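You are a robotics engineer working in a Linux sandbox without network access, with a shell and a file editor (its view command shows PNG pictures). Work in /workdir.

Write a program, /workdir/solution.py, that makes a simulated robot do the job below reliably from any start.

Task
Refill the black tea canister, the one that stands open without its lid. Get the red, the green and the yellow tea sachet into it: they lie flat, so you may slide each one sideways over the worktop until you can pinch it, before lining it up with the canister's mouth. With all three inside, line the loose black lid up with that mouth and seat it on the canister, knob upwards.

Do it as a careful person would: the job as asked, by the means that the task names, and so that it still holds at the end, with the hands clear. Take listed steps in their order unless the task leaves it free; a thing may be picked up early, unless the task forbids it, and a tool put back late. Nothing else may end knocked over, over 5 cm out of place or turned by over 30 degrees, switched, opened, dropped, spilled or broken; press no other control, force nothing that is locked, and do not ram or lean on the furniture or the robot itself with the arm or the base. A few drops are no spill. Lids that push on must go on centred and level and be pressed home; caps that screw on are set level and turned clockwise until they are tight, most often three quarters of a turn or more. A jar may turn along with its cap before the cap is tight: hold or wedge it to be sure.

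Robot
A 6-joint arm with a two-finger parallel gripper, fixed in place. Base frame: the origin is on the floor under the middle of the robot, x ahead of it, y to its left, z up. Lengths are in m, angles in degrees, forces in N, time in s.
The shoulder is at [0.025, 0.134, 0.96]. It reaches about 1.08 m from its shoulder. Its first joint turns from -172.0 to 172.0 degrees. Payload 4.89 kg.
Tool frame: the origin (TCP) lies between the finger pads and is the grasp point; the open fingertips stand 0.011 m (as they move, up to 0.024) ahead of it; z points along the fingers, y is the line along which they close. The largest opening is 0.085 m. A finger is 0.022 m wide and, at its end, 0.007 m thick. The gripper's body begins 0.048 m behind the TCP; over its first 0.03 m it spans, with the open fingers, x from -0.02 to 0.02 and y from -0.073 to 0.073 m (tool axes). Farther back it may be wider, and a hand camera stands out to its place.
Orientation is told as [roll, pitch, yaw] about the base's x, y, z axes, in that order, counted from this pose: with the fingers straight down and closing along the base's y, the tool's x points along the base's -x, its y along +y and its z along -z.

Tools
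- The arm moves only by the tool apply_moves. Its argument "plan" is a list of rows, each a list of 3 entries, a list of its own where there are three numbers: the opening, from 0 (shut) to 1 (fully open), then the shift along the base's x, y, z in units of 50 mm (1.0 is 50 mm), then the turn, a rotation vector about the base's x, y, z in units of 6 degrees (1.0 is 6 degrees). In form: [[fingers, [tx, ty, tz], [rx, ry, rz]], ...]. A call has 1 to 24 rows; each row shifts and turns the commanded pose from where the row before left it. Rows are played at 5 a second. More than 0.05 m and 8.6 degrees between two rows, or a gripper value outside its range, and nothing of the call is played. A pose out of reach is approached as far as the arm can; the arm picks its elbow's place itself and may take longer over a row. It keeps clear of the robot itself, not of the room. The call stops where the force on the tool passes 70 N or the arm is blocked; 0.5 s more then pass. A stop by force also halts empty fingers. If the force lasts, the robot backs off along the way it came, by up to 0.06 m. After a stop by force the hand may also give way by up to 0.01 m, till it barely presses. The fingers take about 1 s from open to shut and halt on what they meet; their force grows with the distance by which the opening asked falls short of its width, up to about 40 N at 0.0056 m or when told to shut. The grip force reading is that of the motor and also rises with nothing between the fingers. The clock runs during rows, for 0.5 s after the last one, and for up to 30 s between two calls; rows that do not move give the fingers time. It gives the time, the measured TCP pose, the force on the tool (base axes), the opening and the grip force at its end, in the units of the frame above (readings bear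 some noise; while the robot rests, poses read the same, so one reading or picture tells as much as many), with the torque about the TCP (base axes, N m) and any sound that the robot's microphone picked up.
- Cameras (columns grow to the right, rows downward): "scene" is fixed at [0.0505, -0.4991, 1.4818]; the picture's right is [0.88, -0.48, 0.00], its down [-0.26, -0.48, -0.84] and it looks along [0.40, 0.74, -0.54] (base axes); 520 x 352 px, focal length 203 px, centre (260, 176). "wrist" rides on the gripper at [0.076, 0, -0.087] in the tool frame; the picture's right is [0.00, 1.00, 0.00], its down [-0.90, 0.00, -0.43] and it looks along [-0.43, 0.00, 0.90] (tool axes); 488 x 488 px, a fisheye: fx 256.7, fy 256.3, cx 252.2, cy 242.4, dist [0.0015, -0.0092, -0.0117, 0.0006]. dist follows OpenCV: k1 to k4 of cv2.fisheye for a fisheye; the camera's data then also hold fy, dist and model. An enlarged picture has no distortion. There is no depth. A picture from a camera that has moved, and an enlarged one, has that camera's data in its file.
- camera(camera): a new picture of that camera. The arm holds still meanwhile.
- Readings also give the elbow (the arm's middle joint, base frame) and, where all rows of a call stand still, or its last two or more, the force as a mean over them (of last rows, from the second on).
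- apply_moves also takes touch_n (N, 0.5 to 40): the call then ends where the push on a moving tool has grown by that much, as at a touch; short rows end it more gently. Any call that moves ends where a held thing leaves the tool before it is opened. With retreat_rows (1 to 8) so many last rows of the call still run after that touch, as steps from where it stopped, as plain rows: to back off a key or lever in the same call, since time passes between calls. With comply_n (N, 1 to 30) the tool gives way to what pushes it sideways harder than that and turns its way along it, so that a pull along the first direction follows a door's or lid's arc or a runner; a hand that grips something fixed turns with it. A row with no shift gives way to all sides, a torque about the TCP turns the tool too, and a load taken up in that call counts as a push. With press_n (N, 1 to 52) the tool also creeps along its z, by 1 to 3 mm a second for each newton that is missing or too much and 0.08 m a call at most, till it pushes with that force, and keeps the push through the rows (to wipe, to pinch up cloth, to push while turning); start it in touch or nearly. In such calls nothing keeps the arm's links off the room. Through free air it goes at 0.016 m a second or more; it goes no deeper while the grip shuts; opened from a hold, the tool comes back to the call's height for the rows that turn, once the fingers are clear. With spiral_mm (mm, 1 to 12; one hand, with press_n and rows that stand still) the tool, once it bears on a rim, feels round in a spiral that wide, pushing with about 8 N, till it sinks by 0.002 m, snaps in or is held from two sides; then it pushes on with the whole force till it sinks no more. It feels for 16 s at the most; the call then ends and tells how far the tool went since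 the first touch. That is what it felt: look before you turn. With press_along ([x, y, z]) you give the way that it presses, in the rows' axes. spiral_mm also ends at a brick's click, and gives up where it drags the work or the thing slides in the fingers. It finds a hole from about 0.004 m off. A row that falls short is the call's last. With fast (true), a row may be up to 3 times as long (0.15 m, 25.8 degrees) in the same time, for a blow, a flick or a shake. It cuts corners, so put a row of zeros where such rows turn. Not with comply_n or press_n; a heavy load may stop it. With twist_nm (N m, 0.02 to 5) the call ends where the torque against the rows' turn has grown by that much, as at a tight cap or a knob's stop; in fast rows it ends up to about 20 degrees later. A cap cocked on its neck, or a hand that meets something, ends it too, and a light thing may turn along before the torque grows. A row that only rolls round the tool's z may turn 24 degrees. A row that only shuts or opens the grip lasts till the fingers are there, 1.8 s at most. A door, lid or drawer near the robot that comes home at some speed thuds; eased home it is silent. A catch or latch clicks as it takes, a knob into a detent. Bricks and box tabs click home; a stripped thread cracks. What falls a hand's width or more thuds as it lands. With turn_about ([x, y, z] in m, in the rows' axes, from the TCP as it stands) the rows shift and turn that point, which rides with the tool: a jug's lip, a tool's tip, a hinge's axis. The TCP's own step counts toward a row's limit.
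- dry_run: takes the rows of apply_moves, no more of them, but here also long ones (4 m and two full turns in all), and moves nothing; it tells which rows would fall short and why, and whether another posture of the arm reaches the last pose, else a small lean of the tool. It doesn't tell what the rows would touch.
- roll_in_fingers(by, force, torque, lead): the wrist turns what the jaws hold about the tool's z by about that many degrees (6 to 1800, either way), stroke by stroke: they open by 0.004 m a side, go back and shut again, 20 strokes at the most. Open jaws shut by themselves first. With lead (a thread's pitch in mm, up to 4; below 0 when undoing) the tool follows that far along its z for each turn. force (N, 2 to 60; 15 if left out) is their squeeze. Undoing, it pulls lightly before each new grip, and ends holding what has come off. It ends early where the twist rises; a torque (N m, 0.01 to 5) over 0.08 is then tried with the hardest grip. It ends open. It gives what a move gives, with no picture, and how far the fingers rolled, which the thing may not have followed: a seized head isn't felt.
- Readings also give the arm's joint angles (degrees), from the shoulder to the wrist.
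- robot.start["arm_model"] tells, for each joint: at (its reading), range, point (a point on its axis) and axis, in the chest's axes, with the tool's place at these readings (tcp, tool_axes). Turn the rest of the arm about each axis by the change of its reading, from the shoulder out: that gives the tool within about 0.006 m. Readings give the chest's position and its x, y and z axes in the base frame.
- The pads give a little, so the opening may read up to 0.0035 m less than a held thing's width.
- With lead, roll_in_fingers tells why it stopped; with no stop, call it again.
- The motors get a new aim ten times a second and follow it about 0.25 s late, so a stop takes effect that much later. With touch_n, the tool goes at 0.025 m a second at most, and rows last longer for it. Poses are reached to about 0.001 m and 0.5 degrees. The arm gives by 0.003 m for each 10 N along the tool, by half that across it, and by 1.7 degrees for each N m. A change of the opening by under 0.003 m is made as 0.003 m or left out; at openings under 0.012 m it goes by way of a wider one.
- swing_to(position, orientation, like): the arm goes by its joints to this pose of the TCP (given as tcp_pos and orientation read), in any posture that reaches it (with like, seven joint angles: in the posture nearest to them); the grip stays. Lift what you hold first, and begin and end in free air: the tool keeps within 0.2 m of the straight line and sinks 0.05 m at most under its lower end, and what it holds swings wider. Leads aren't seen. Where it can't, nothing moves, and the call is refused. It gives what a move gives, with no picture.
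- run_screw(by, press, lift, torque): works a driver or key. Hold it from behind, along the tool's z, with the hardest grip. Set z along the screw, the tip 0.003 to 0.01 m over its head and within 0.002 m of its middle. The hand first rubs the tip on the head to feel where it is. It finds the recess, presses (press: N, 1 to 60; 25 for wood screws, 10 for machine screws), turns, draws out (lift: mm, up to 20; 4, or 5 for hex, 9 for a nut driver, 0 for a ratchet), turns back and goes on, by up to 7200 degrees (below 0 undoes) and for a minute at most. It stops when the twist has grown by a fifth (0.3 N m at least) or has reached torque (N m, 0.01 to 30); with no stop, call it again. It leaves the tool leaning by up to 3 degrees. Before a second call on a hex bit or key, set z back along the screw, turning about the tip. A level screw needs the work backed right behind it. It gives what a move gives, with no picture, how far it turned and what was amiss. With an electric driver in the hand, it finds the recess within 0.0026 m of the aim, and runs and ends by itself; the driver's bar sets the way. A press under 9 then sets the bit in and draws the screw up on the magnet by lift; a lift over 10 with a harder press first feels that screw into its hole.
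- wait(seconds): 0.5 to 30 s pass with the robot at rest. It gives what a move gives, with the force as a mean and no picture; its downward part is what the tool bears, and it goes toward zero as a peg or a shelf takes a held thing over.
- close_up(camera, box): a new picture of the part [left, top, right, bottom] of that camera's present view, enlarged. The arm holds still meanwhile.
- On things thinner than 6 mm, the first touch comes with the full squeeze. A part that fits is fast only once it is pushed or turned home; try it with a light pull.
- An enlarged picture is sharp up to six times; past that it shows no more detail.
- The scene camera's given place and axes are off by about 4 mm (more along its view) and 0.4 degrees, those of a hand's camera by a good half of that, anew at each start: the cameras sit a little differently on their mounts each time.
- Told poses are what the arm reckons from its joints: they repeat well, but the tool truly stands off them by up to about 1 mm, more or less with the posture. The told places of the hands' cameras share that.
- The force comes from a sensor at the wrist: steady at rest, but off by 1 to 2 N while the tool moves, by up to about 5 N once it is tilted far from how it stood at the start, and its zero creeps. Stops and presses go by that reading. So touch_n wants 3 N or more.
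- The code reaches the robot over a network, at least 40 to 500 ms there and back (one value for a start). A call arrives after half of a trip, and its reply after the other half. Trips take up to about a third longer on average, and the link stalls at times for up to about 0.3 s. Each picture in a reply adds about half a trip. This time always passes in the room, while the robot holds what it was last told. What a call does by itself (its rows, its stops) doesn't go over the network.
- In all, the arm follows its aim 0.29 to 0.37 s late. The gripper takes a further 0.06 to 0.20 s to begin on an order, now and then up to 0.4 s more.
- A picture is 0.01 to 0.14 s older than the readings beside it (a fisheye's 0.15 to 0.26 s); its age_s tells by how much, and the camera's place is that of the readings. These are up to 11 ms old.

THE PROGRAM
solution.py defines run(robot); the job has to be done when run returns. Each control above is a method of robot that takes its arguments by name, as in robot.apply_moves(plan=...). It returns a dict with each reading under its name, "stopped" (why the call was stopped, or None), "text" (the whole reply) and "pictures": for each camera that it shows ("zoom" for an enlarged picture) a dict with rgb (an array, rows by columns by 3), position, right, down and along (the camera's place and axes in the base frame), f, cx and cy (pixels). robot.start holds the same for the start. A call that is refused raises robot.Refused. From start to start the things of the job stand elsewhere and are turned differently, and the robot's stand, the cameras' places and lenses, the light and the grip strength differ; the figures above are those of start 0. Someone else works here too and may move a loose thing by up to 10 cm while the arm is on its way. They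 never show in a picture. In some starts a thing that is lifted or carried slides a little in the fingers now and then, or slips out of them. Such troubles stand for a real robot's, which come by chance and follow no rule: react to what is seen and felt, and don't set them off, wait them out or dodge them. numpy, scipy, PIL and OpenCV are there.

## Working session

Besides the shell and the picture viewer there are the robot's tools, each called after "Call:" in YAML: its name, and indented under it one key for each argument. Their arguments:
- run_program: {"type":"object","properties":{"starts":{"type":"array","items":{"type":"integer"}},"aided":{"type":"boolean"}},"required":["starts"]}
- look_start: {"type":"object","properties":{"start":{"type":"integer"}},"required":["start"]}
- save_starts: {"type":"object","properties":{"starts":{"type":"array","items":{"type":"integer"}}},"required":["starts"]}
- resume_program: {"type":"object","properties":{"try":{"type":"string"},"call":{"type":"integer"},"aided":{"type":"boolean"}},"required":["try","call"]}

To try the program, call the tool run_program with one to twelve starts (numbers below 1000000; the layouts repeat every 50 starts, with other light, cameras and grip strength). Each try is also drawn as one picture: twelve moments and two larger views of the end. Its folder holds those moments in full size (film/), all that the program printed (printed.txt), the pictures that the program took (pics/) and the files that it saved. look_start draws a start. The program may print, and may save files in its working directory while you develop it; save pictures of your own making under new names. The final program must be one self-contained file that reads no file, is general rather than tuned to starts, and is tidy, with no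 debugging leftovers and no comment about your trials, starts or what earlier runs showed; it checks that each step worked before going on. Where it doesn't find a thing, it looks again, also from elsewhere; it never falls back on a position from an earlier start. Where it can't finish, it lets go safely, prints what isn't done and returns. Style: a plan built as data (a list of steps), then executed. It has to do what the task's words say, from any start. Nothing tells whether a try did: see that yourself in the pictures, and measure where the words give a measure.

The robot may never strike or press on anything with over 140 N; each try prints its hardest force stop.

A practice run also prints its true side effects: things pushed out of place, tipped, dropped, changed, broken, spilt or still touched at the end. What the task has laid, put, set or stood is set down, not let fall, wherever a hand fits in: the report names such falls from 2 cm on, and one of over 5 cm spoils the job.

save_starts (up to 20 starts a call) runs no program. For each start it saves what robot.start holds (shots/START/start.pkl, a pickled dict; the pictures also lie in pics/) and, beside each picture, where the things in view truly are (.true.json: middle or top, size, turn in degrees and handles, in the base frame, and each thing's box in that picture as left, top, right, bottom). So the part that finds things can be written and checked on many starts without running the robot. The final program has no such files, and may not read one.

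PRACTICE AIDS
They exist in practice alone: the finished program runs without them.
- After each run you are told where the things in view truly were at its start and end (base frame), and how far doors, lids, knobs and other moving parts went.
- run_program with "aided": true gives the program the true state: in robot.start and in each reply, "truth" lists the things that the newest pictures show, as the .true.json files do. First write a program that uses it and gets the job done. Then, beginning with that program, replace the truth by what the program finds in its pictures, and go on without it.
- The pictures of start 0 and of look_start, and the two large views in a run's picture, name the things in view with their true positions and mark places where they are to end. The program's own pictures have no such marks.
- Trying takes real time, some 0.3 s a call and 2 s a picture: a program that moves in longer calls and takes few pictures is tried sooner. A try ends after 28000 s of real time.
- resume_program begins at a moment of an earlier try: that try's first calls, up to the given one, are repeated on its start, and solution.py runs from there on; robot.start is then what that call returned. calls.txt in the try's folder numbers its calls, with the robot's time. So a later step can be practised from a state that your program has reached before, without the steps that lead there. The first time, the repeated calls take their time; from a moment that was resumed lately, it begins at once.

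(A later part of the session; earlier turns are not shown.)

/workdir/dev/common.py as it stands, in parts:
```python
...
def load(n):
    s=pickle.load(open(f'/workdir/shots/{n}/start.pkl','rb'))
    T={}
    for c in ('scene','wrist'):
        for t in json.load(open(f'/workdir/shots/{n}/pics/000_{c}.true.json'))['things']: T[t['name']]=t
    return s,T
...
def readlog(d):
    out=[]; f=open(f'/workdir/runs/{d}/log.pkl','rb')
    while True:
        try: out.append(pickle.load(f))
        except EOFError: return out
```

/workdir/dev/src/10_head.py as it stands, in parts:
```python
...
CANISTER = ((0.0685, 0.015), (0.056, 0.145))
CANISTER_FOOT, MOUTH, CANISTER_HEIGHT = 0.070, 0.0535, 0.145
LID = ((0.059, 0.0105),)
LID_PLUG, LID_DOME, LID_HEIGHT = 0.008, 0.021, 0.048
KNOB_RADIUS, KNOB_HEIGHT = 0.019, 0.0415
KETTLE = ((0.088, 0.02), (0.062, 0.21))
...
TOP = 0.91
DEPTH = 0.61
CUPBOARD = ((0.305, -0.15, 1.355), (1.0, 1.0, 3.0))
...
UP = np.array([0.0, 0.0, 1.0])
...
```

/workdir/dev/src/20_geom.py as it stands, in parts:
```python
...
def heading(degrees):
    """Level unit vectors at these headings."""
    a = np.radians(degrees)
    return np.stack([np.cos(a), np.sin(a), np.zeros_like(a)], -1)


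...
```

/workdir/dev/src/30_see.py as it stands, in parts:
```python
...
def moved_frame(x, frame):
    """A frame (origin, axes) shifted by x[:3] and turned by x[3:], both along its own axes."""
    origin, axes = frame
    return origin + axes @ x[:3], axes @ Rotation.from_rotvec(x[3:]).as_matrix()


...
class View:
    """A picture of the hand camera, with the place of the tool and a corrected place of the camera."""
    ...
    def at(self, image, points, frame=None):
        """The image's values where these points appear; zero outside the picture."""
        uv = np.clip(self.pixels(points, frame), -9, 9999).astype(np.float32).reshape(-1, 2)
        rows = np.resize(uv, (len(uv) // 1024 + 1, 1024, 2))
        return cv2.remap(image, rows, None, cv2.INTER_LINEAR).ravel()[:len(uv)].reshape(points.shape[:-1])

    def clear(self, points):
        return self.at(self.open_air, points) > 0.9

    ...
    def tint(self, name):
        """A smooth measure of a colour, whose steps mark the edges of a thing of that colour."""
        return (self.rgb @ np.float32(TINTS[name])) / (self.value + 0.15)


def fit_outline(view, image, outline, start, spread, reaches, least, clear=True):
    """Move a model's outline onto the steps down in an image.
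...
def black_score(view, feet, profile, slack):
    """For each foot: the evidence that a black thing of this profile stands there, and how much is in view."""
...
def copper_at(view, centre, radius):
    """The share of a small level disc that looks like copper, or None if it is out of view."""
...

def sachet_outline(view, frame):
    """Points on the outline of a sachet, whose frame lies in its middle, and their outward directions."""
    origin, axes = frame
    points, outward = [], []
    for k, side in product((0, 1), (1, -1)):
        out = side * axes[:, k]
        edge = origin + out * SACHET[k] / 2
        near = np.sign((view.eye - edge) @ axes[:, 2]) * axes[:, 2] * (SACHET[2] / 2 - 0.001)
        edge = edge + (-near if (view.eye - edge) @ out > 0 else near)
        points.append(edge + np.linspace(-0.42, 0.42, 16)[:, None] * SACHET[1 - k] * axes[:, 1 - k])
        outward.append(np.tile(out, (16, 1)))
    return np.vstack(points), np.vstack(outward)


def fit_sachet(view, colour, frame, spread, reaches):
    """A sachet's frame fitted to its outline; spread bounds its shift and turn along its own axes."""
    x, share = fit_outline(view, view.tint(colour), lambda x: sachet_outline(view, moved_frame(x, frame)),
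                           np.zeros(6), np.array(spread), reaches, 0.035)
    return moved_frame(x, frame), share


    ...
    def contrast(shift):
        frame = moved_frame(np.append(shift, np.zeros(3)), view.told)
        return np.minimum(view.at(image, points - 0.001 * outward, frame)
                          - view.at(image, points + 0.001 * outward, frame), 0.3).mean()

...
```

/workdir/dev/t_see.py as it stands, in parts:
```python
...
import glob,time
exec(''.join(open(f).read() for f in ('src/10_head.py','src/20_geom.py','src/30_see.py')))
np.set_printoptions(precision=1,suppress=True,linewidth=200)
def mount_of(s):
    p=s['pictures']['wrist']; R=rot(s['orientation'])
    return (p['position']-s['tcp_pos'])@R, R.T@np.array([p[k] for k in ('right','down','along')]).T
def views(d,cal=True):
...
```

View /workdir/dev/a.png

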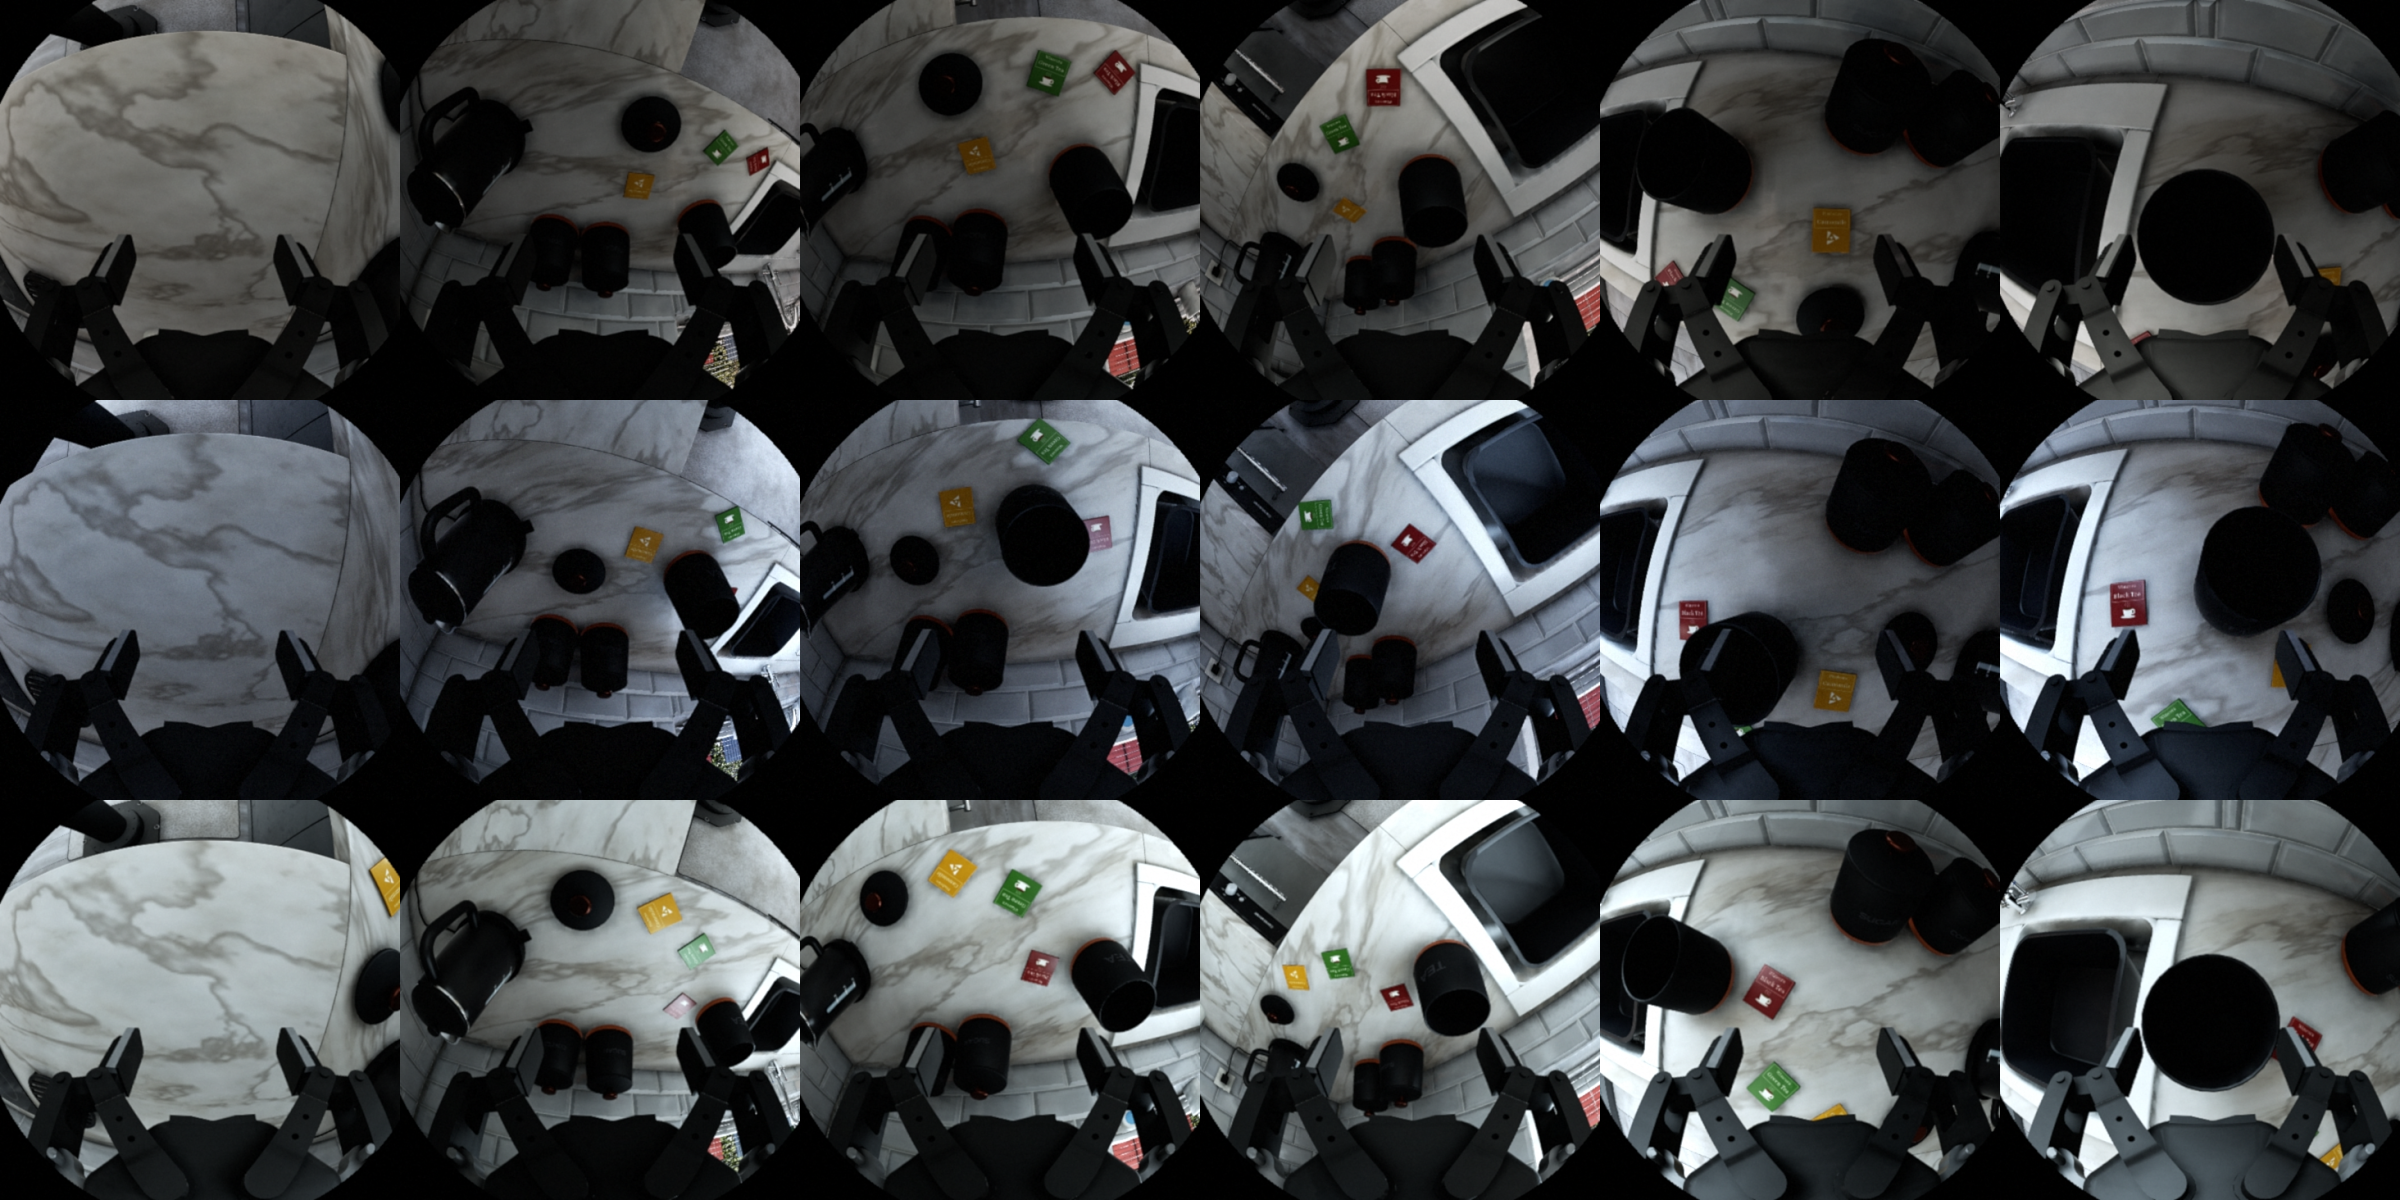

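```bash
cd /workdir/dev; rm -f a.png; cat > t3.py <<'E'
exec(open('t_see.py').read().split("if __name__")[0])
NM={'red':'black tea sachet','green':'green tea sachet','yellow':'camomile sachet'}
rows=[]
for d in ['010_start2','010_start11','010_start29','010_start6']:
    V,err=views(d)
    TT={}
    for n,v,T in V: TT.update(T)
    row=[]
    for col,nm in NM.items():
        for k in (2,3):
            v=[v for n,v,T in V if n=='camera'][k]
            t=TT[nm]; c=np.array(t['centre']); c[2]=0.9145
            a=np.arange(-0.055,0.055,0.0004); U,W=np.meshgrid(a,a,indexing='ij')
            P=c+U[...,None]*heading(t['yaw'])+W[...,None]*heading(t['yaw']+90)
            im=np.stack([v.at(np.ascontiguousarray(v.data['rgb'][...,j]).astype(np.float32),P) for j in (2,1,0)],-1)
            im=np.clip(im*230/np.percentile(im,95),0,255).astype(np.uint8).copy()
            x0,x1=[int((s*0.031+0.055)/0.0004) for s in(-1,1)]; y0,y1=[int((s*0.036+0.055)/0.0004) for s in(-1,1)]
            for x in (x0,x1):
                for y in (y0,y1): cv2.circle(im,(y,x),2,(255,0,0),-1)
            row.append(im)
    rows.append(np.hstack(row))
cv2.imwrite('a.png',np.vstack(rows))
E
python3 t3.py
```

```text
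(no output)
```

View /workdir/dev/a.png

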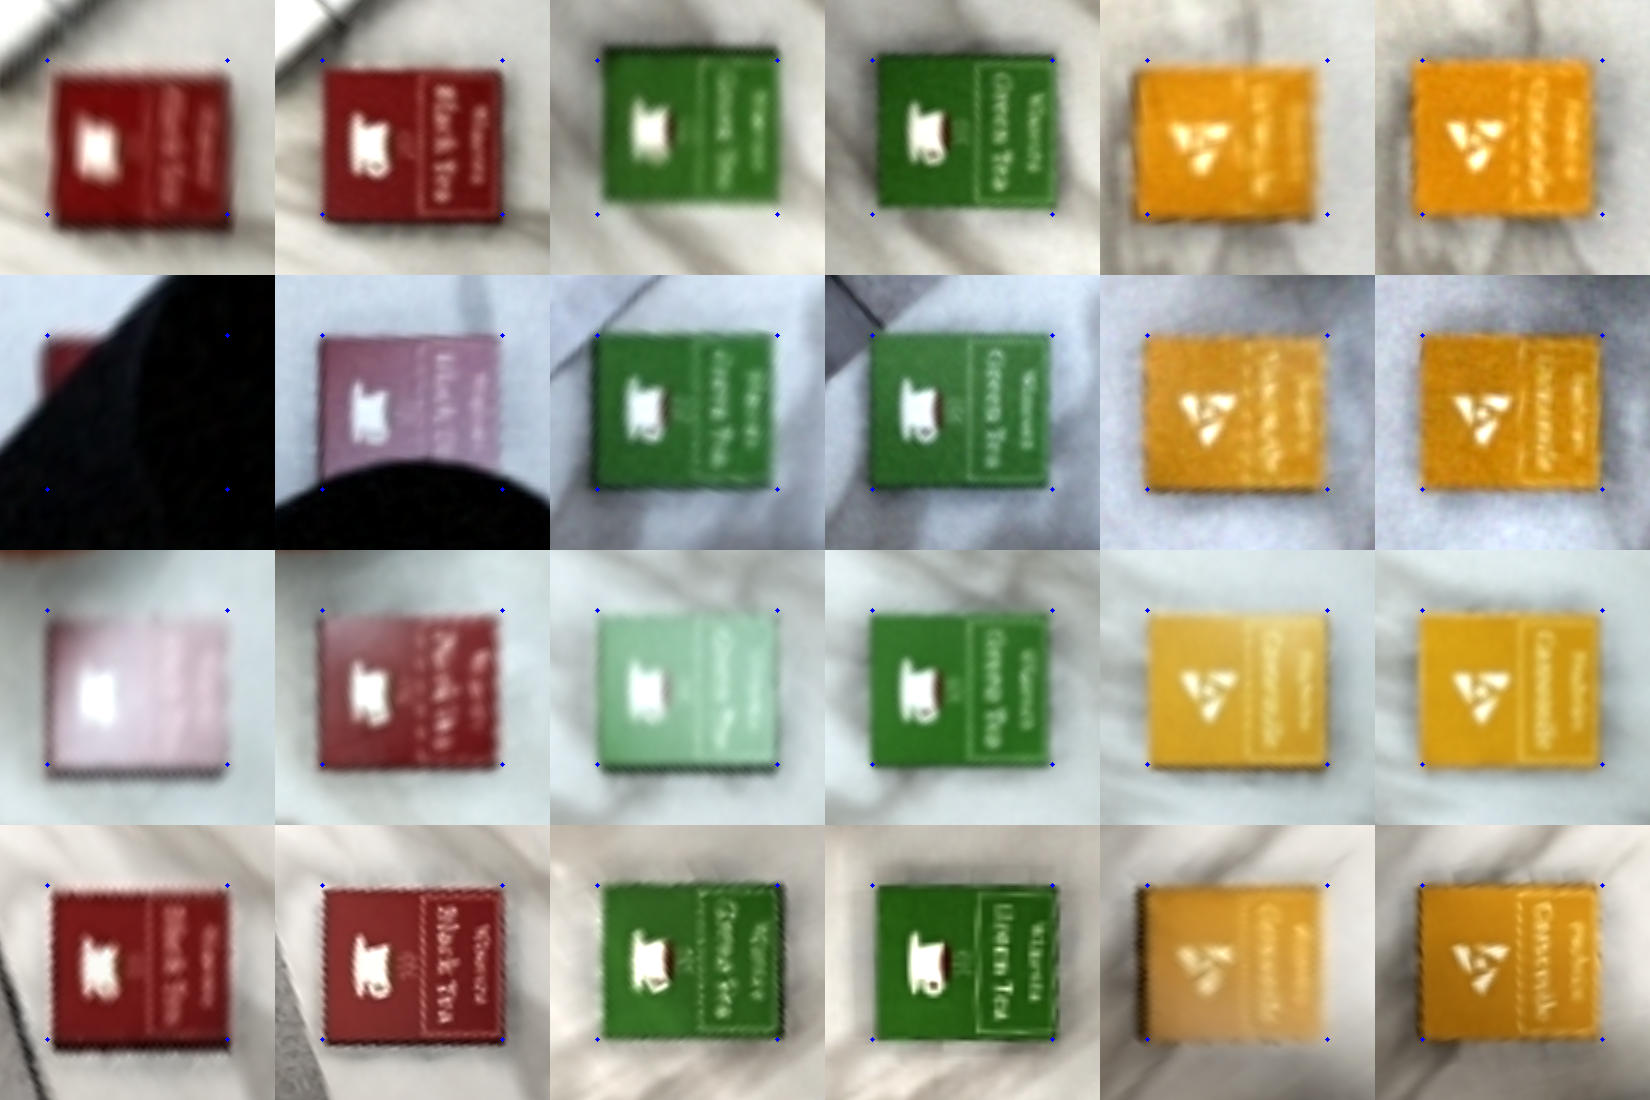

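```bash
cd /workdir/dev; python3 - <<'E'
s=open('src/30_see.py').read()
s=s.replace('''def sachet_outline(view, frame):
    """Points on the outline of a sachet, whose frame lies in its middle, and their outward directions."""''','''def sachet_outline(view, frame, blur):
    """Points on the outline of a sachet, whose frame lies in its middle, and their outward directions."""''')
s=s.replace("edge = origin + out * SACHET[k] / 2\n","edge = origin + out * (SACHET[k] / 2 - blur)\n")
s=s.replace('''    x, share = fit_outline(view, view.tint(colour), lambda x: sachet_outline(view, moved_frame(x, frame)),
                           np.zeros(6), np.array(spread), reaches, 0.035)
    return moved_frame(x, frame), share''','''    blur = 0.004 * np.linalg.norm(frame[0] - view.eye) * 256 / view.data["f"]
    x, share = fit_outline(view, view.tint(colour), lambda x: sachet_outline(view, moved_frame(x[:6], frame), x[6]),
                           np.append(np.zeros(6), blur / 2), np.append(spread, blur / 4), reaches, 0.035)
    return moved_frame(x[:6], frame), share''')
open('src/30_see.py','w').write(s)
E
python3 t1.py
```

```text
010_start11 |   -     -     -   0.69  1.00  0.72  0.84  | 0.95    -   0.95  1.00  0.97    -   0.56  | 0.86    -   0.97  1.00  0.69X 0.97    -  
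010_start17 | 0.83    -   0.88  1.00  1.00    -     -   | 0.88    -   0.97  0.98  0.91  0.42    -   | 0.69    -   0.97  1.00  0.95  1.00    -  
010_start19 | 0.66    -   0.72  0.89  0.91    -     -   | 0.88    -   1.00  0.95  0.91    -     -   | 0.92    -   0.94  1.00  0.98    -     -  
010_start2 | 0.88    -   0.80  1.00  0.98    -     -   | 0.89    -   1.00  1.00  0.98  0.42    -   | 0.77    -   0.91  0.97  0.94  0.97    -  
010_start22 | 0.97    -   0.97  1.00  1.00    -     -   | 0.91    -   0.92  0.91  0.88    -   0.34  | 0.88  0.39T 0.94  0.97  0.81    -     -  
010_start27 | 1.00    -   0.95  1.00  1.00    -     -   |   -     -   0.00  0.33  0.89  0.44    -   | 0.80    -     -   1.00  1.00    -     -  
010_start29 | 0.64    -   0.12  0.92  0.97  1.00    -   | 0.92    -   0.52  1.00  0.94  1.00    -   | 0.92  0.36  1.00  1.00  0.88    -     -  
010_start3 | 0.94    -   0.94  0.98  0.95  0.12X 0.53  | 0.36X   -   0.77  0.97  1.00    -     -   | 0.62X   -   0.89  0.98    -   0.89  0.59T
010_start32 | 0.98    -   0.78  1.00  0.98    -   0.41  | 0.91    -   0.98  1.00  1.00    -     -   | 0.73    -   0.97  0.97  0.97  1.00  0.95 
010_start6 | 1.00    -   1.00  1.00  1.00    -     -   | 0.89    -   1.00  0.92  1.00  0.62    -   | 0.88    -   1.00  0.98  0.97    -   0.44 
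009_start1 | 0.72X 0.89  0.92  0.92  0.88    -     -   | 1.00  0.91  1.00  0.83  1.00    -     -   | 0.91  0.98  1.00    -   0.97  1.00  0.45 
009_start10 | 0.53  0.81  1.00  0.98  1.00    -     -   | 0.92  0.98  1.00  0.84  1.00  0.31T 0.39T |   -   0.31  0.44  0.89    -   1.00  0.73 
009_start13 |   -     -   0.53  0.98  0.92  1.00  0.75  | 0.52T 0.78T 1.00  0.88  0.95    -     -   | 0.86  0.92  1.00    -   0.94  0.95  0.58X
009_start18 |   -   0.34  0.77  0.86  0.39  0.75  0.83  | 0.97  0.95  1.00  0.62  0.98  0.48    -   | 0.83  0.95  0.98  0.80  0.88  1.00  0.92 
[-0.3 -0.8 -0. ] [1.3 1.4 0.5] height bias mm -1.0170759706467443 86.22784185409546 [ 0.   0.5 -2.   0.1  0.1  1.1]
```

```bash
cd /workdir/dev; cat > t4.py <<'E'
exec(open('t_see.py').read().split("if __name__")[0])
def peaks(views_,profile,grid,n,sep):
    sc=[black_score(v,grid,profile,0.008) for v in views_]
    S=sum(s for s,_ in sc)/(sum(w for _,w in sc)+0.3)
    out=[]
    for i in range(n):
        k=S.argmax(); out.append((grid[k],S[k])); S=np.where(np.linalg.norm(grid-grid[k],axis=1)<sep,-9,S)
    return out
for d in runs+sorted(x.split('/')[-1] for x in glob.glob('../runs/009_*')):
    V,err=views(d); TT={}
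    cams=[(v,T) for n,v,T in V if n=='camera']
    sv=cams[2:5] if d[:3]=='010' else cams[1:5]
    for v,T in sv: TT.update(T)
    sv=[v for v,T in sv]
    a=np.arange(-0.45,0.45,0.008); grid=np.stack(np.meshgrid(a+0.78,a+0.3,[TOP],indexing='ij'),-1).reshape(-1,3)
    t0=time.time()
    print(d)
    can=np.array(TT['tea canister']['centre']); lid=np.array(TT['tea canister lid']['centre'])
    for nm,prof,n in(('can',CANISTER,5),('lid',LID,3),('ket',KETTLE,2)):
        line='  '+nm
        for f,s in peaks(sv,prof,grid,n,0.1):
            tr={'can':can,'lid':lid}.get(nm)
            line+=f" | {f[0]:.2f},{f[1]:.2f} {s:.2f}"+(f"*{np.linalg.norm((f-tr)[:2])*1000:.0f}" if tr is not None and np.linalg.norm((f-tr)[:2])<0.03 else '')
            if nm!='ket' and s>0.3:
                h=CANISTER_HEIGHT-LID_PLUG+KNOB_HEIGHT if nm=='can' else KNOB_HEIGHT
                line+=' c'+'/'.join('-' if c is None else f'{c:.1f}'[1:] for c in (copper_at(v,f+UP*h,0.02) for v in sv))
        print(line)
print(time.time()-t0)
E
python3 t4.py
```

```text
010_start11
  can | 0.67,0.44 0.88*3 c.0/.0/.0 | 0.95,0.53 0.75 c.4/.3/.6 | 1.07,0.43 0.65 c.5/-/.3 | 0.97,0.12 0.53 c.0/.0/- | 0.90,0.30 0.27
  lid | 0.89,0.30 0.86*5 c.1/.1/- | 1.06,0.43 0.45 c.0/-/.0 | 0.95,0.52 0.44 c.0/.0/.0
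  ket | 0.99,0.12 0.62 | 0.42,0.69 0.27
010_start17
  can | 0.71,0.62 0.88*1 c-/.0/.0 | 0.99,0.57 0.74 c.8/.8/.8 | 1.11,0.47 0.63 c.6/-/.6 | 1.01,0.16 0.58 c.0/.0/- | 0.46,0.70 0.28
  lid | 0.66,0.42 0.91*4 c.9/.9/.9 | 0.70,0.61 0.47 c.0/.0/.0 | 0.99,0.56 0.46 c.0/.0/.0
  ket | 1.03,0.15 0.67 | 0.45,0.72 0.37
010_start19
  can | 0.65,0.63 0.90*6 c-/.0/.0 | 0.99,0.57 0.74 c.6/.7/.8 | 1.11,0.47 0.68 c.7/-/.7 | 1.01,0.16 0.59 c.0/.0/- | 0.45,0.70 0.27
  lid | 0.83,0.46 0.88*6 c.8/.7/.5 | 0.99,0.56 0.45 c.0/.0/.0 | 1.00,0.16 0.45 c.0/.0/.0
  ket | 1.03,0.15 0.73 | 0.45,0.72 0.39
010_start2
  can | 0.75,0.59 0.84*5 c-/.0/.0 | 1.03,0.53 0.77 c.6/.3/.5 | 1.14,0.43 0.72 c.4/-/.6 | 1.04,0.12 0.52 c.0/-/- | 0.49,0.66 0.25
  lid | 0.77,0.27 0.91*7 c.8/.3/.5 | 1.13,0.42 0.48 c.0/-/.0 | 0.74,0.59 0.47 c.0/.0/.0
  ket | 1.07,0.12 0.62 | 0.46,0.71 0.33
010_start22
  can | 0.63,0.47 0.87*5 c.0/.0/.0 | 0.96,0.46 0.77 c.3/.3/.3 | 1.07,0.36 0.71 c.3/-/.3 | 0.97,0.05 0.50 c.0/-/- | 0.42,0.59 0.26
  lid | 0.76,0.10 0.91*5 c.2/.9/.4 | 1.07,0.35 0.48 c.0/-/.0 | 0.95,0.45 0.46 c.0/.0/.0
  ket | 0.99,0.05 0.61 | 0.42,0.62 0.32
010_start27
  can | 0.77,0.55 0.83*2 c-/-/.0 | 0.99,0.50 0.68 c.7/.6/.6 | 1.11,0.39 0.65 c.7/-/.6 | 1.01,0.08 0.54 c.0/-/- | 1.19,-0.13 0.21
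  lid | 0.89,0.23 0.90*7 c.9/.6/.5 | 0.77,0.53 0.48 c-/.0/.0 | 1.10,0.39 0.44 c.0/-/.0
  ket | 1.03,0.08 0.66 | 1.19,-0.14 0.28
010_start29
  can | 0.75,0.58 0.87*6 c-/.0/.0 | 1.07,0.50 0.76 c.6/.7/.6 | 1.17,0.39 0.65 c.7/-/.5 | 1.08,0.08 0.50 c.0/.0/- | 0.36,0.35 0.45 c-/-/-
  lid | 0.88,0.12 0.91*9 c.3/.9/.4 | 0.37,0.35 0.49 c-/-/- | 1.05,0.49 0.46 c.0/.0/.0
  ket | 1.11,0.08 0.65 | 0.52,0.65 0.34
010_start3
  can | 0.65,0.44 0.90*9 c.0/.0/.0 | 0.96,0.53 0.77 c.7/.3/.5 | 1.07,0.43 0.66 c.6/-/.6 | 0.97,0.12 0.50 c.0/.0/- | 0.40,0.11 0.30
  lid | 0.83,0.20 0.91*8 c.1/.2/.2 | 0.95,0.52 0.45 c.0/.0/.0 | 1.06,0.42 0.41 c.0/-/.0
  ket | 0.99,0.11 0.61 | 0.42,0.68 0.27
010_start32
  can | 0.62,0.45 0.85*2 c.0/.0/.0 | 1.03,0.47 0.77 c.7/.6/.7 | 1.14,0.36 0.65 c.6/-/.7 | 1.04,0.05 0.52 c.0/.0/- | 1.23,-0.12 0.25
  lid | 0.94,0.21 0.89*2 c.4/.4/- | 1.13,0.35 0.46 c.0/-/.0 | 1.02,0.45 0.45 c.0/.0/.0
  ket | 1.07,0.05 0.68 | 1.15,0.37 0.23
010_start6
  can | 0.78,0.51 0.82*6 c-/-/.0 | 1.03,0.46 0.61 c.5/.3/.7 | 1.15,0.36 0.58 c.0/-/.5 | 1.04,0.05 0.50 c.0/.0/- | 0.49,0.59 0.25
  lid | 0.94,0.18 0.89*7 c.7/.2/.4 | 0.78,0.49 0.47 c.0/.0/.0 | 1.14,0.35 0.43 c.0/-/.0
  ket | 1.07,0.05 0.61 | 0.46,0.64 0.27
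009_start1
  can | 0.70,0.50 0.91*6 c.0/.0/.0/.0 | 0.99,0.56 0.80 c.6/.4/.3/- | 1.10,0.46 0.69 c.7/-/.4/- | 1.01,0.17 0.53 c.0/.0/-/- | 0.46,0.07 0.37 c-/-/-/-
  lid | 0.90,0.29 0.91*3 c.8/.1/.1/.1 | 1.10,0.46 0.52 c.0/-/.0/- | 0.98,0.56 0.47 c.0/.0/.0/.0
  ket | 1.03,0.16 0.59 | 0.44,0.06 0.37
009_start10
  can | 0.63,0.40 0.89*3 c.0/.0/.0/.0 | 0.92,0.50 0.78 c.7/.4/.6/- | 1.03,0.39 0.71 c.5/-/.6/- | 0.94,0.09 0.58 c.0/-/-/- | 0.39,0.63 0.36 c-/-/.0/-
  lid | 0.79,0.27 0.86*5 c.0/.3/.6/.4 | 1.03,0.39 0.52 c.0/-/.0/- | 0.93,0.10 0.48 c.0/.0/.0/-
  ket | 0.96,0.09 0.65 | 0.39,0.65 0.44
009_start13
  can | 0.72,0.39 0.85*3 c.0/.0/.0/.0 | 1.03,0.53 0.80 c.4/.2/.4/- | 1.14,0.43 0.68 c.4/-/.3/- | 1.04,0.12 0.56 c.0/-/-/- | 0.35,0.23 0.35 c-/-/-/-
  lid | 0.94,0.36 0.76*3 c.6/.4/-/.4 | 0.35,0.23 0.46 c-/-/-/- | 1.03,0.12 0.46 c.0/.0/.0/-
  ket | 1.06,0.12 0.58 | 0.48,0.00 0.29
009_start18
  can | 0.51,0.42 0.86*2 c.0/.0/.0/.0 | 0.99,0.49 0.80 c.6/.7/.5/- | 1.11,0.39 0.71 c.5/-/.4/- | 1.00,0.08 0.53 c.0/-/-/- | 0.46,-0.03 0.37 c-/-/-/-
  lid | 0.76,0.16 0.93*6 c.8/.9/.9/.8 | 1.10,0.39 0.44 c.0/-/.0/- | 0.33,0.21 0.43 c-/-/-/-
  ket | 1.03,0.08 0.69 | 0.45,-0.05 0.33
2.444120168685913
```

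```bash
cd /workdir/dev; rm -f a.png; cat >> src/30_see.py <<'E'

def find_corner(view):
    """The frame (depth, right, up) at the inner corner of the L-shaped worktop, and its edges' contrast."""
    light = np.log(view.rgb.min(2) + 0.04)
    depth, right = np.meshgrid(np.arange(-0.1, 0.9, 0.004), np.arange(-0.3, 0.7, 0.004), indexing="ij")
    best, run = (-1.0, None), 100
    for turn in np.arange(38, 52.1, 0.5):
        axes = np.array([heading(turn), heading(turn - 90), UP]).T
        points = np.stack([depth, right, np.full_like(depth, TOP - EDGE_DROP)], -1) @ axes.T
        image, seen = view.at(light, points), view.clear(points)
        inward, sideways = (np.clip(np.gradient(image, axis=k), -0.4, 0.4) * seen for k in (0, 1))
        score = cv2.blur(inward, (run, 1), anchor=(run - 1, 0)) + cv2.blur(sideways, (1, run), anchor=(0, run - 1))
        score[:run] = score[:, :run] = 0
        if score.max() > best[0]:
            best = score.max(), (points[np.unravel_index(score.argmax(), score.shape)] * (1, 1, 0), axes)
    return best[::-1]

E
sed -i 's/^DEPTH = 0.61/DEPTH, EDGE_DROP = 0.61, 0.035/' src/10_head.py
cat > t5.py <<'E'
exec(open('t_see.py').read().split("if __name__")[0])
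rows=[]
for d in runs:
    V,err=views(d); cams=[v for n,v,T in V if n=='camera']
    s=readlog(d)[0][2]; v0=View(s['pictures']['wrist'],s,mount_of(s),np.zeros(6))
    r=[find_corner(v) for v in [v0]+cams[:1]+cams[2:5]]
    A=np.array([heading(45.),heading(-45.)])
    print(d,' '.join(f"{np.degrees(np.arctan2(f[1][1,0],f[1][0,0])):.1f} {(A@f[0])[0]:.3f} {(A@f[0])[1]:.3f} ({c:.2f}) |" for f,c in r))
    if d[-2:] in('19','32'):
        (o,ax),_=r[1]
        N,T=np.meshgrid(np.arange(0.66,-0.1,-0.001),np.arange(-0.55,0.55,0.001),indexing='ij')
        P=o+np.stack([N,T,np.full_like(N,0.912)],-1)@ax.T; row=[]
        for v in (cams[2],cams[4]):
            im=np.stack([v.at(np.ascontiguousarray(v.rgb[...,j])*(0.5+0.5*v.open_air),P) for j in (2,1,0)],-1); im=(np.clip(im*0.8,0,1)**0.7*255).astype(np.uint8).copy()
            for k in np.arange(-0.5,0.6,0.1): cv2.line(im,(int(round((k+0.55)*1000)),0),(int(round((k+0.55)*1000)),760),(0,0,255) if abs(k)<1e-6 else (0,200,0),1)
            for k in np.arange(0,0.7,0.1): cv2.line(im,(0,int(round((0.66-k)*1000))),(1100,int(round((0.66-k)*1000))),(0,0,255) if abs(k)<1e-6 else (0,200,0),1)
            row.append(im)
        rows.append(np.hstack(row))
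cv2.imwrite('a.png',np.vstack(rows))
E
python3 t5.py
```

```text
010_start11 45.0 0.580 0.280 (0.78) | 45.0 0.580 0.284 (0.75) | 46.5 0.587 0.269 (0.20) | 45.5 0.576 0.435 (0.20) | 44.5 0.574 0.277 (0.57) |
010_start17 45.5 0.630 0.279 (0.72) | 45.0 0.632 0.284 (0.74) | 46.0 0.633 0.269 (0.21) | 45.0 0.624 0.284 (0.20) | 45.0 0.624 0.280 (0.56) |
010_start19 45.0 0.628 0.284 (0.73) | 45.0 0.632 0.284 (0.72) | 46.5 0.639 0.267 (0.28) | 41.0 0.702 0.290 (0.18) | 44.5 0.622 0.277 (0.54) |
010_start2 45.5 0.631 0.331 (0.59) | 45.5 0.631 0.331 (0.77) | 46.0 0.634 0.321 (0.33) | 44.5 0.621 0.333 (0.28) | 44.5 0.621 0.329 (0.60) |
010_start22 45.5 0.535 0.327 (0.63) | 45.0 0.528 0.332 (0.77) | 40.5 0.610 0.353 (0.24) | 40.0 0.606 0.374 (0.21) | 45.0 0.524 0.332 (0.52) |
010_start27 44.5 0.577 0.329 (0.76) | 45.0 0.580 0.332 (0.75) | 44.5 0.581 0.321 (0.51) | 45.0 0.572 0.332 (0.31) | 45.0 0.572 0.332 (0.58) |
010_start29 45.0 0.628 0.372 (0.74) | 45.0 0.628 0.384 (0.74) | 45.5 0.631 0.371 (0.49) | 45.0 0.624 0.384 (0.29) | 45.0 0.624 0.380 (0.61) |
010_start3 45.0 0.576 0.284 (0.76) | 44.5 0.578 0.285 (0.77) | 44.0 0.579 0.270 (0.43) | 52.0 0.883 0.198 (0.22) | 44.5 0.570 0.281 (0.57) |
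010_start32 45.0 0.576 0.376 (0.76) | 45.5 0.583 0.379 (0.76) | 45.5 0.583 0.371 (0.34) | 45.5 0.577 0.535 (0.23) | 45.0 0.576 0.380 (0.47) |
010_start6 45.0 0.580 0.380 (0.79) | 45.0 0.580 0.384 (0.78) | 45.0 0.584 0.372 (0.52) | 44.5 0.573 0.385 (0.35) | 45.0 0.576 0.384 (0.61) |
```

View /workdir/dev/a.png

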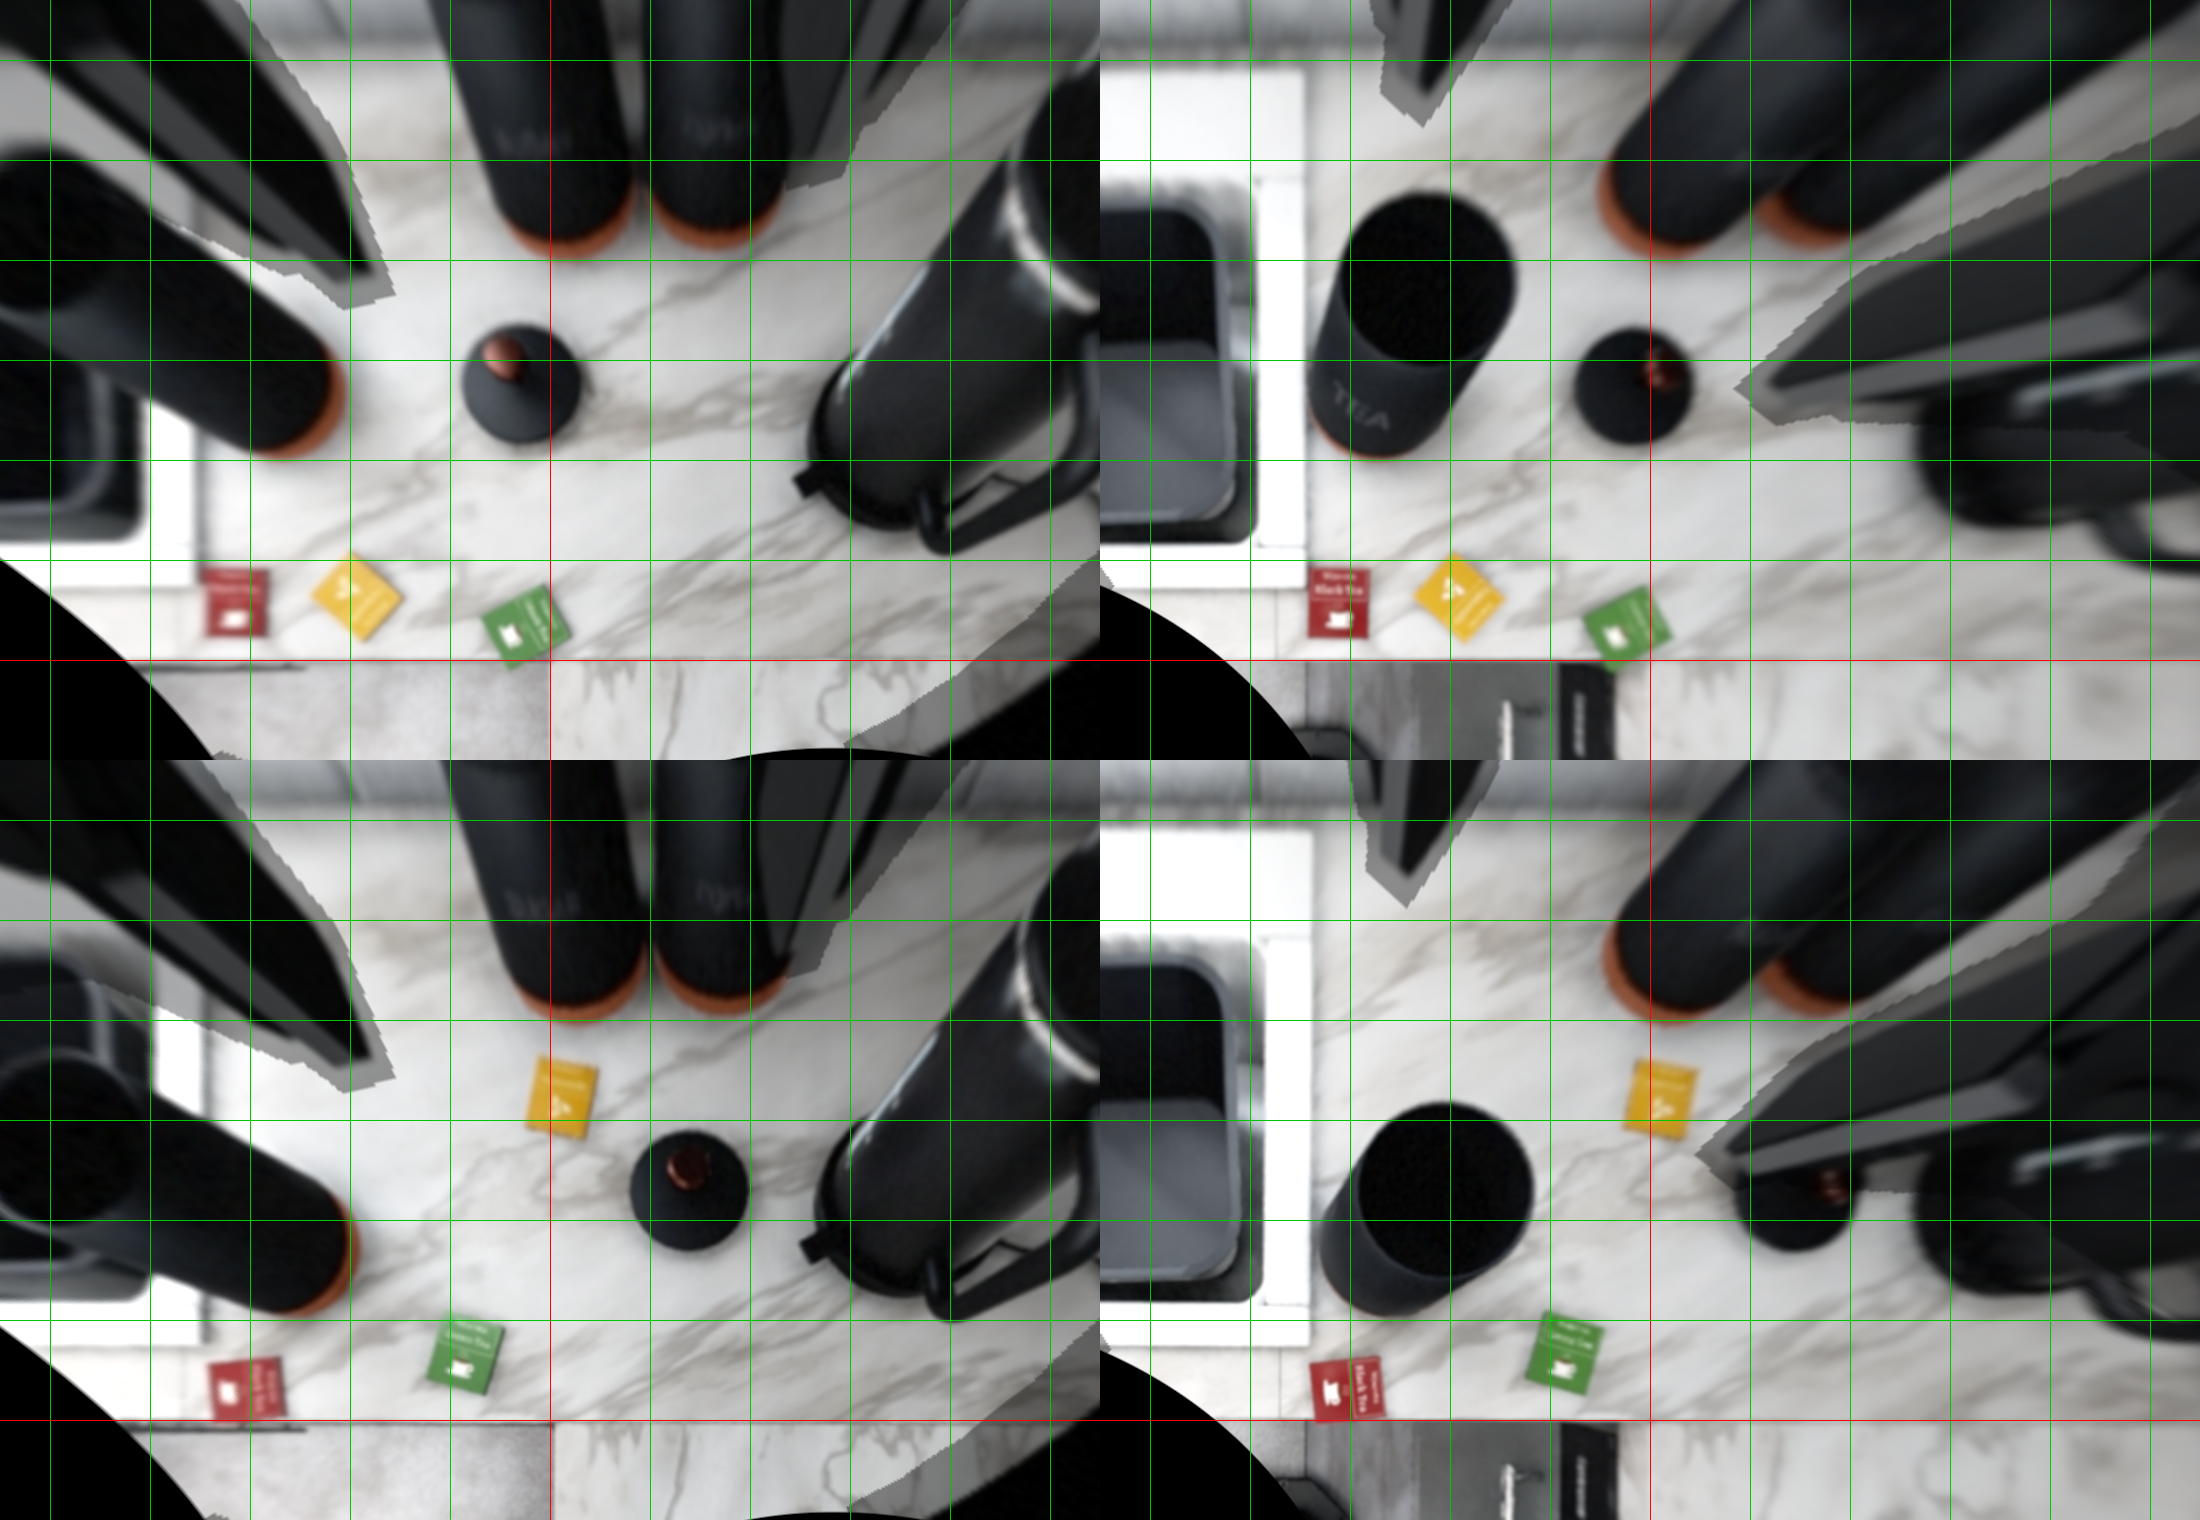

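```bash
cd /workdir/dev; python3 - <<'E'
from common import *
import numpy as np
C=np.array([np.r_[load(k)[0]['chest position'],load(k)[0]['tcp_pos'],load(k)[0]['joint angles'][-1]] for k in range(35)]); print(C.min(0),C.max(0))
L=readlog('010_start2'); print([k for k in L[1][2]]); print(L[1][2]['text'])
E
grep -h -i "stopped\|touch" ../runs/00[5-8]*/printed.txt | cut -c1-330 | head -12
```

```text
[-1.0000e-04 -2.0000e-04  9.5980e-01  1.0420e-01 -1.1320e-01  1.2453e+00
 -3.7000e+01] [2.0000e-04 2.0000e-04 9.6030e-01 4.6960e-01 4.3540e-01 1.3626e+00
 6.2500e+01]
['stopped', 'text', 'clock', 'tcp_pos', 'orientation', 'force', 'mean force', 'moment', 'opening', 'grip_force', 'joint angles', 'elbow', "joints allow a turn about the tool's z of", 'chest position', 'chest axes', 'truth', 'pictures']
clock: 3.5
tcp_pos: [0.469, 0.2354, 1.2732]
orientation: [-0.1, 0.0, 19.9]
force: [-0.5, 0.7, 0.2]
mean force: [-0.1, -0.1, 0.25]
moment: [-0.1, -0.06, 0.0]
opening: 0.0851
grip_force: 0.0
joint angles: [13.5, -2.4, 0.0, 72.9, 70.6, 90.1, -6.4]
elbow: [0.0411, 0.003, 1.385]
joints allow a turn about the tool's z of: [180.0, -160.0]
chest position: [0.0001, 0.0, 0.96]
chest axes: [[1.0, 0.0, 0.0], [0.0, 1.0, 0.0], [0.0, 0.0, 1.0]]
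touch 7.5 [0.5174, 0.3917, 0.9246] [0.0, 0.0, 74.9] F [0.2, 0.0, 1.0] M [0.0, 0.02, -0.02] op 0.0744 0.4 stopped in row 6: the force on the tool changed by as much as was asked; the commanded pose now lies on the row's line, as far along as the tool got [27.7, 20.0, 0.0, 99.4, 119.4, 90.0, -47.1] []
in 23.9 [0.6823, 0.5198, 1.0315] [0.0, 0.1, 45.2] F [-0.1, -0.2, 1.3] M [0.04, -0.01, 0.01] op 0.0619 17.4 stopped in row 21: the force on the tool changed by as much as was asked; the commanded pose now lies on the row's line, as far along as the tool got [30.4, 46.6, 0.0, 40.2, 86.7, 90.0, -14.9] []
touch 7.7 [0.7355, 0.3672, 0.9282] [-0.1, -29.9, 49.9] F [-0.1, 1.0, 3.1] M [-0.21, 0.13, -0.04] op 0.0744 0.1 stopped in row 7: the force on the tool changed by as much as was asked; the commanded pose now lies on the row's line, as far along as the tool got [12.9, 32.7, 0.0, 91.7, 149.1, 72.6, -33.1] []
in 22.7 [0.6835, 0.5204, 1.0388] [-0.1, -30.0, 49.9] F [-0.2, 0.7, 2.8] M [-0.18, 0.08, -0.04] op 0.0619 17.5 stopped in row 16: the force on the tool changed by as much as was asked; the commanded pose now lies on the row's line, as far along as the tool got [27.0, 31.1, 0.0, 77.2, 136.4, 78.9, -20.1] []
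touch 33.2 [0.6823, 0.2901, 0.9386] [0.0, 0.1, 30.0] F [-0.1, 0.1, 0.7] M [0.02, -0.07, 0.0] op 0.0 26.7 stopped in row 5: the force on the tool changed by as much as was asked; the commanded pose now lies on the row's line, as far along as the tool got [13.8, 29.7, 0.0, 82.5, 112.2, 90.0, -16.3] []
seat 66.2 [0.6806, 0.5176, 1.0942] [-0.3, 29.8, -121.9] F [0.0, 0.8, 3.4] M [-0.17, 0.09, -0.06] op 0.0377 37.0 stopped in row 10: the force on the tool changed by as much as was asked; the commanded pose now lies on the row's line, as far along as the tool got [25.5, 29.1, 0.0, 71.2, 125.9, 74.3, 151.0] []
stopped in row 10: the force on the tool changed by as much as was asked; the commanded pose now lies on the row's line, as far along as the tool got
```

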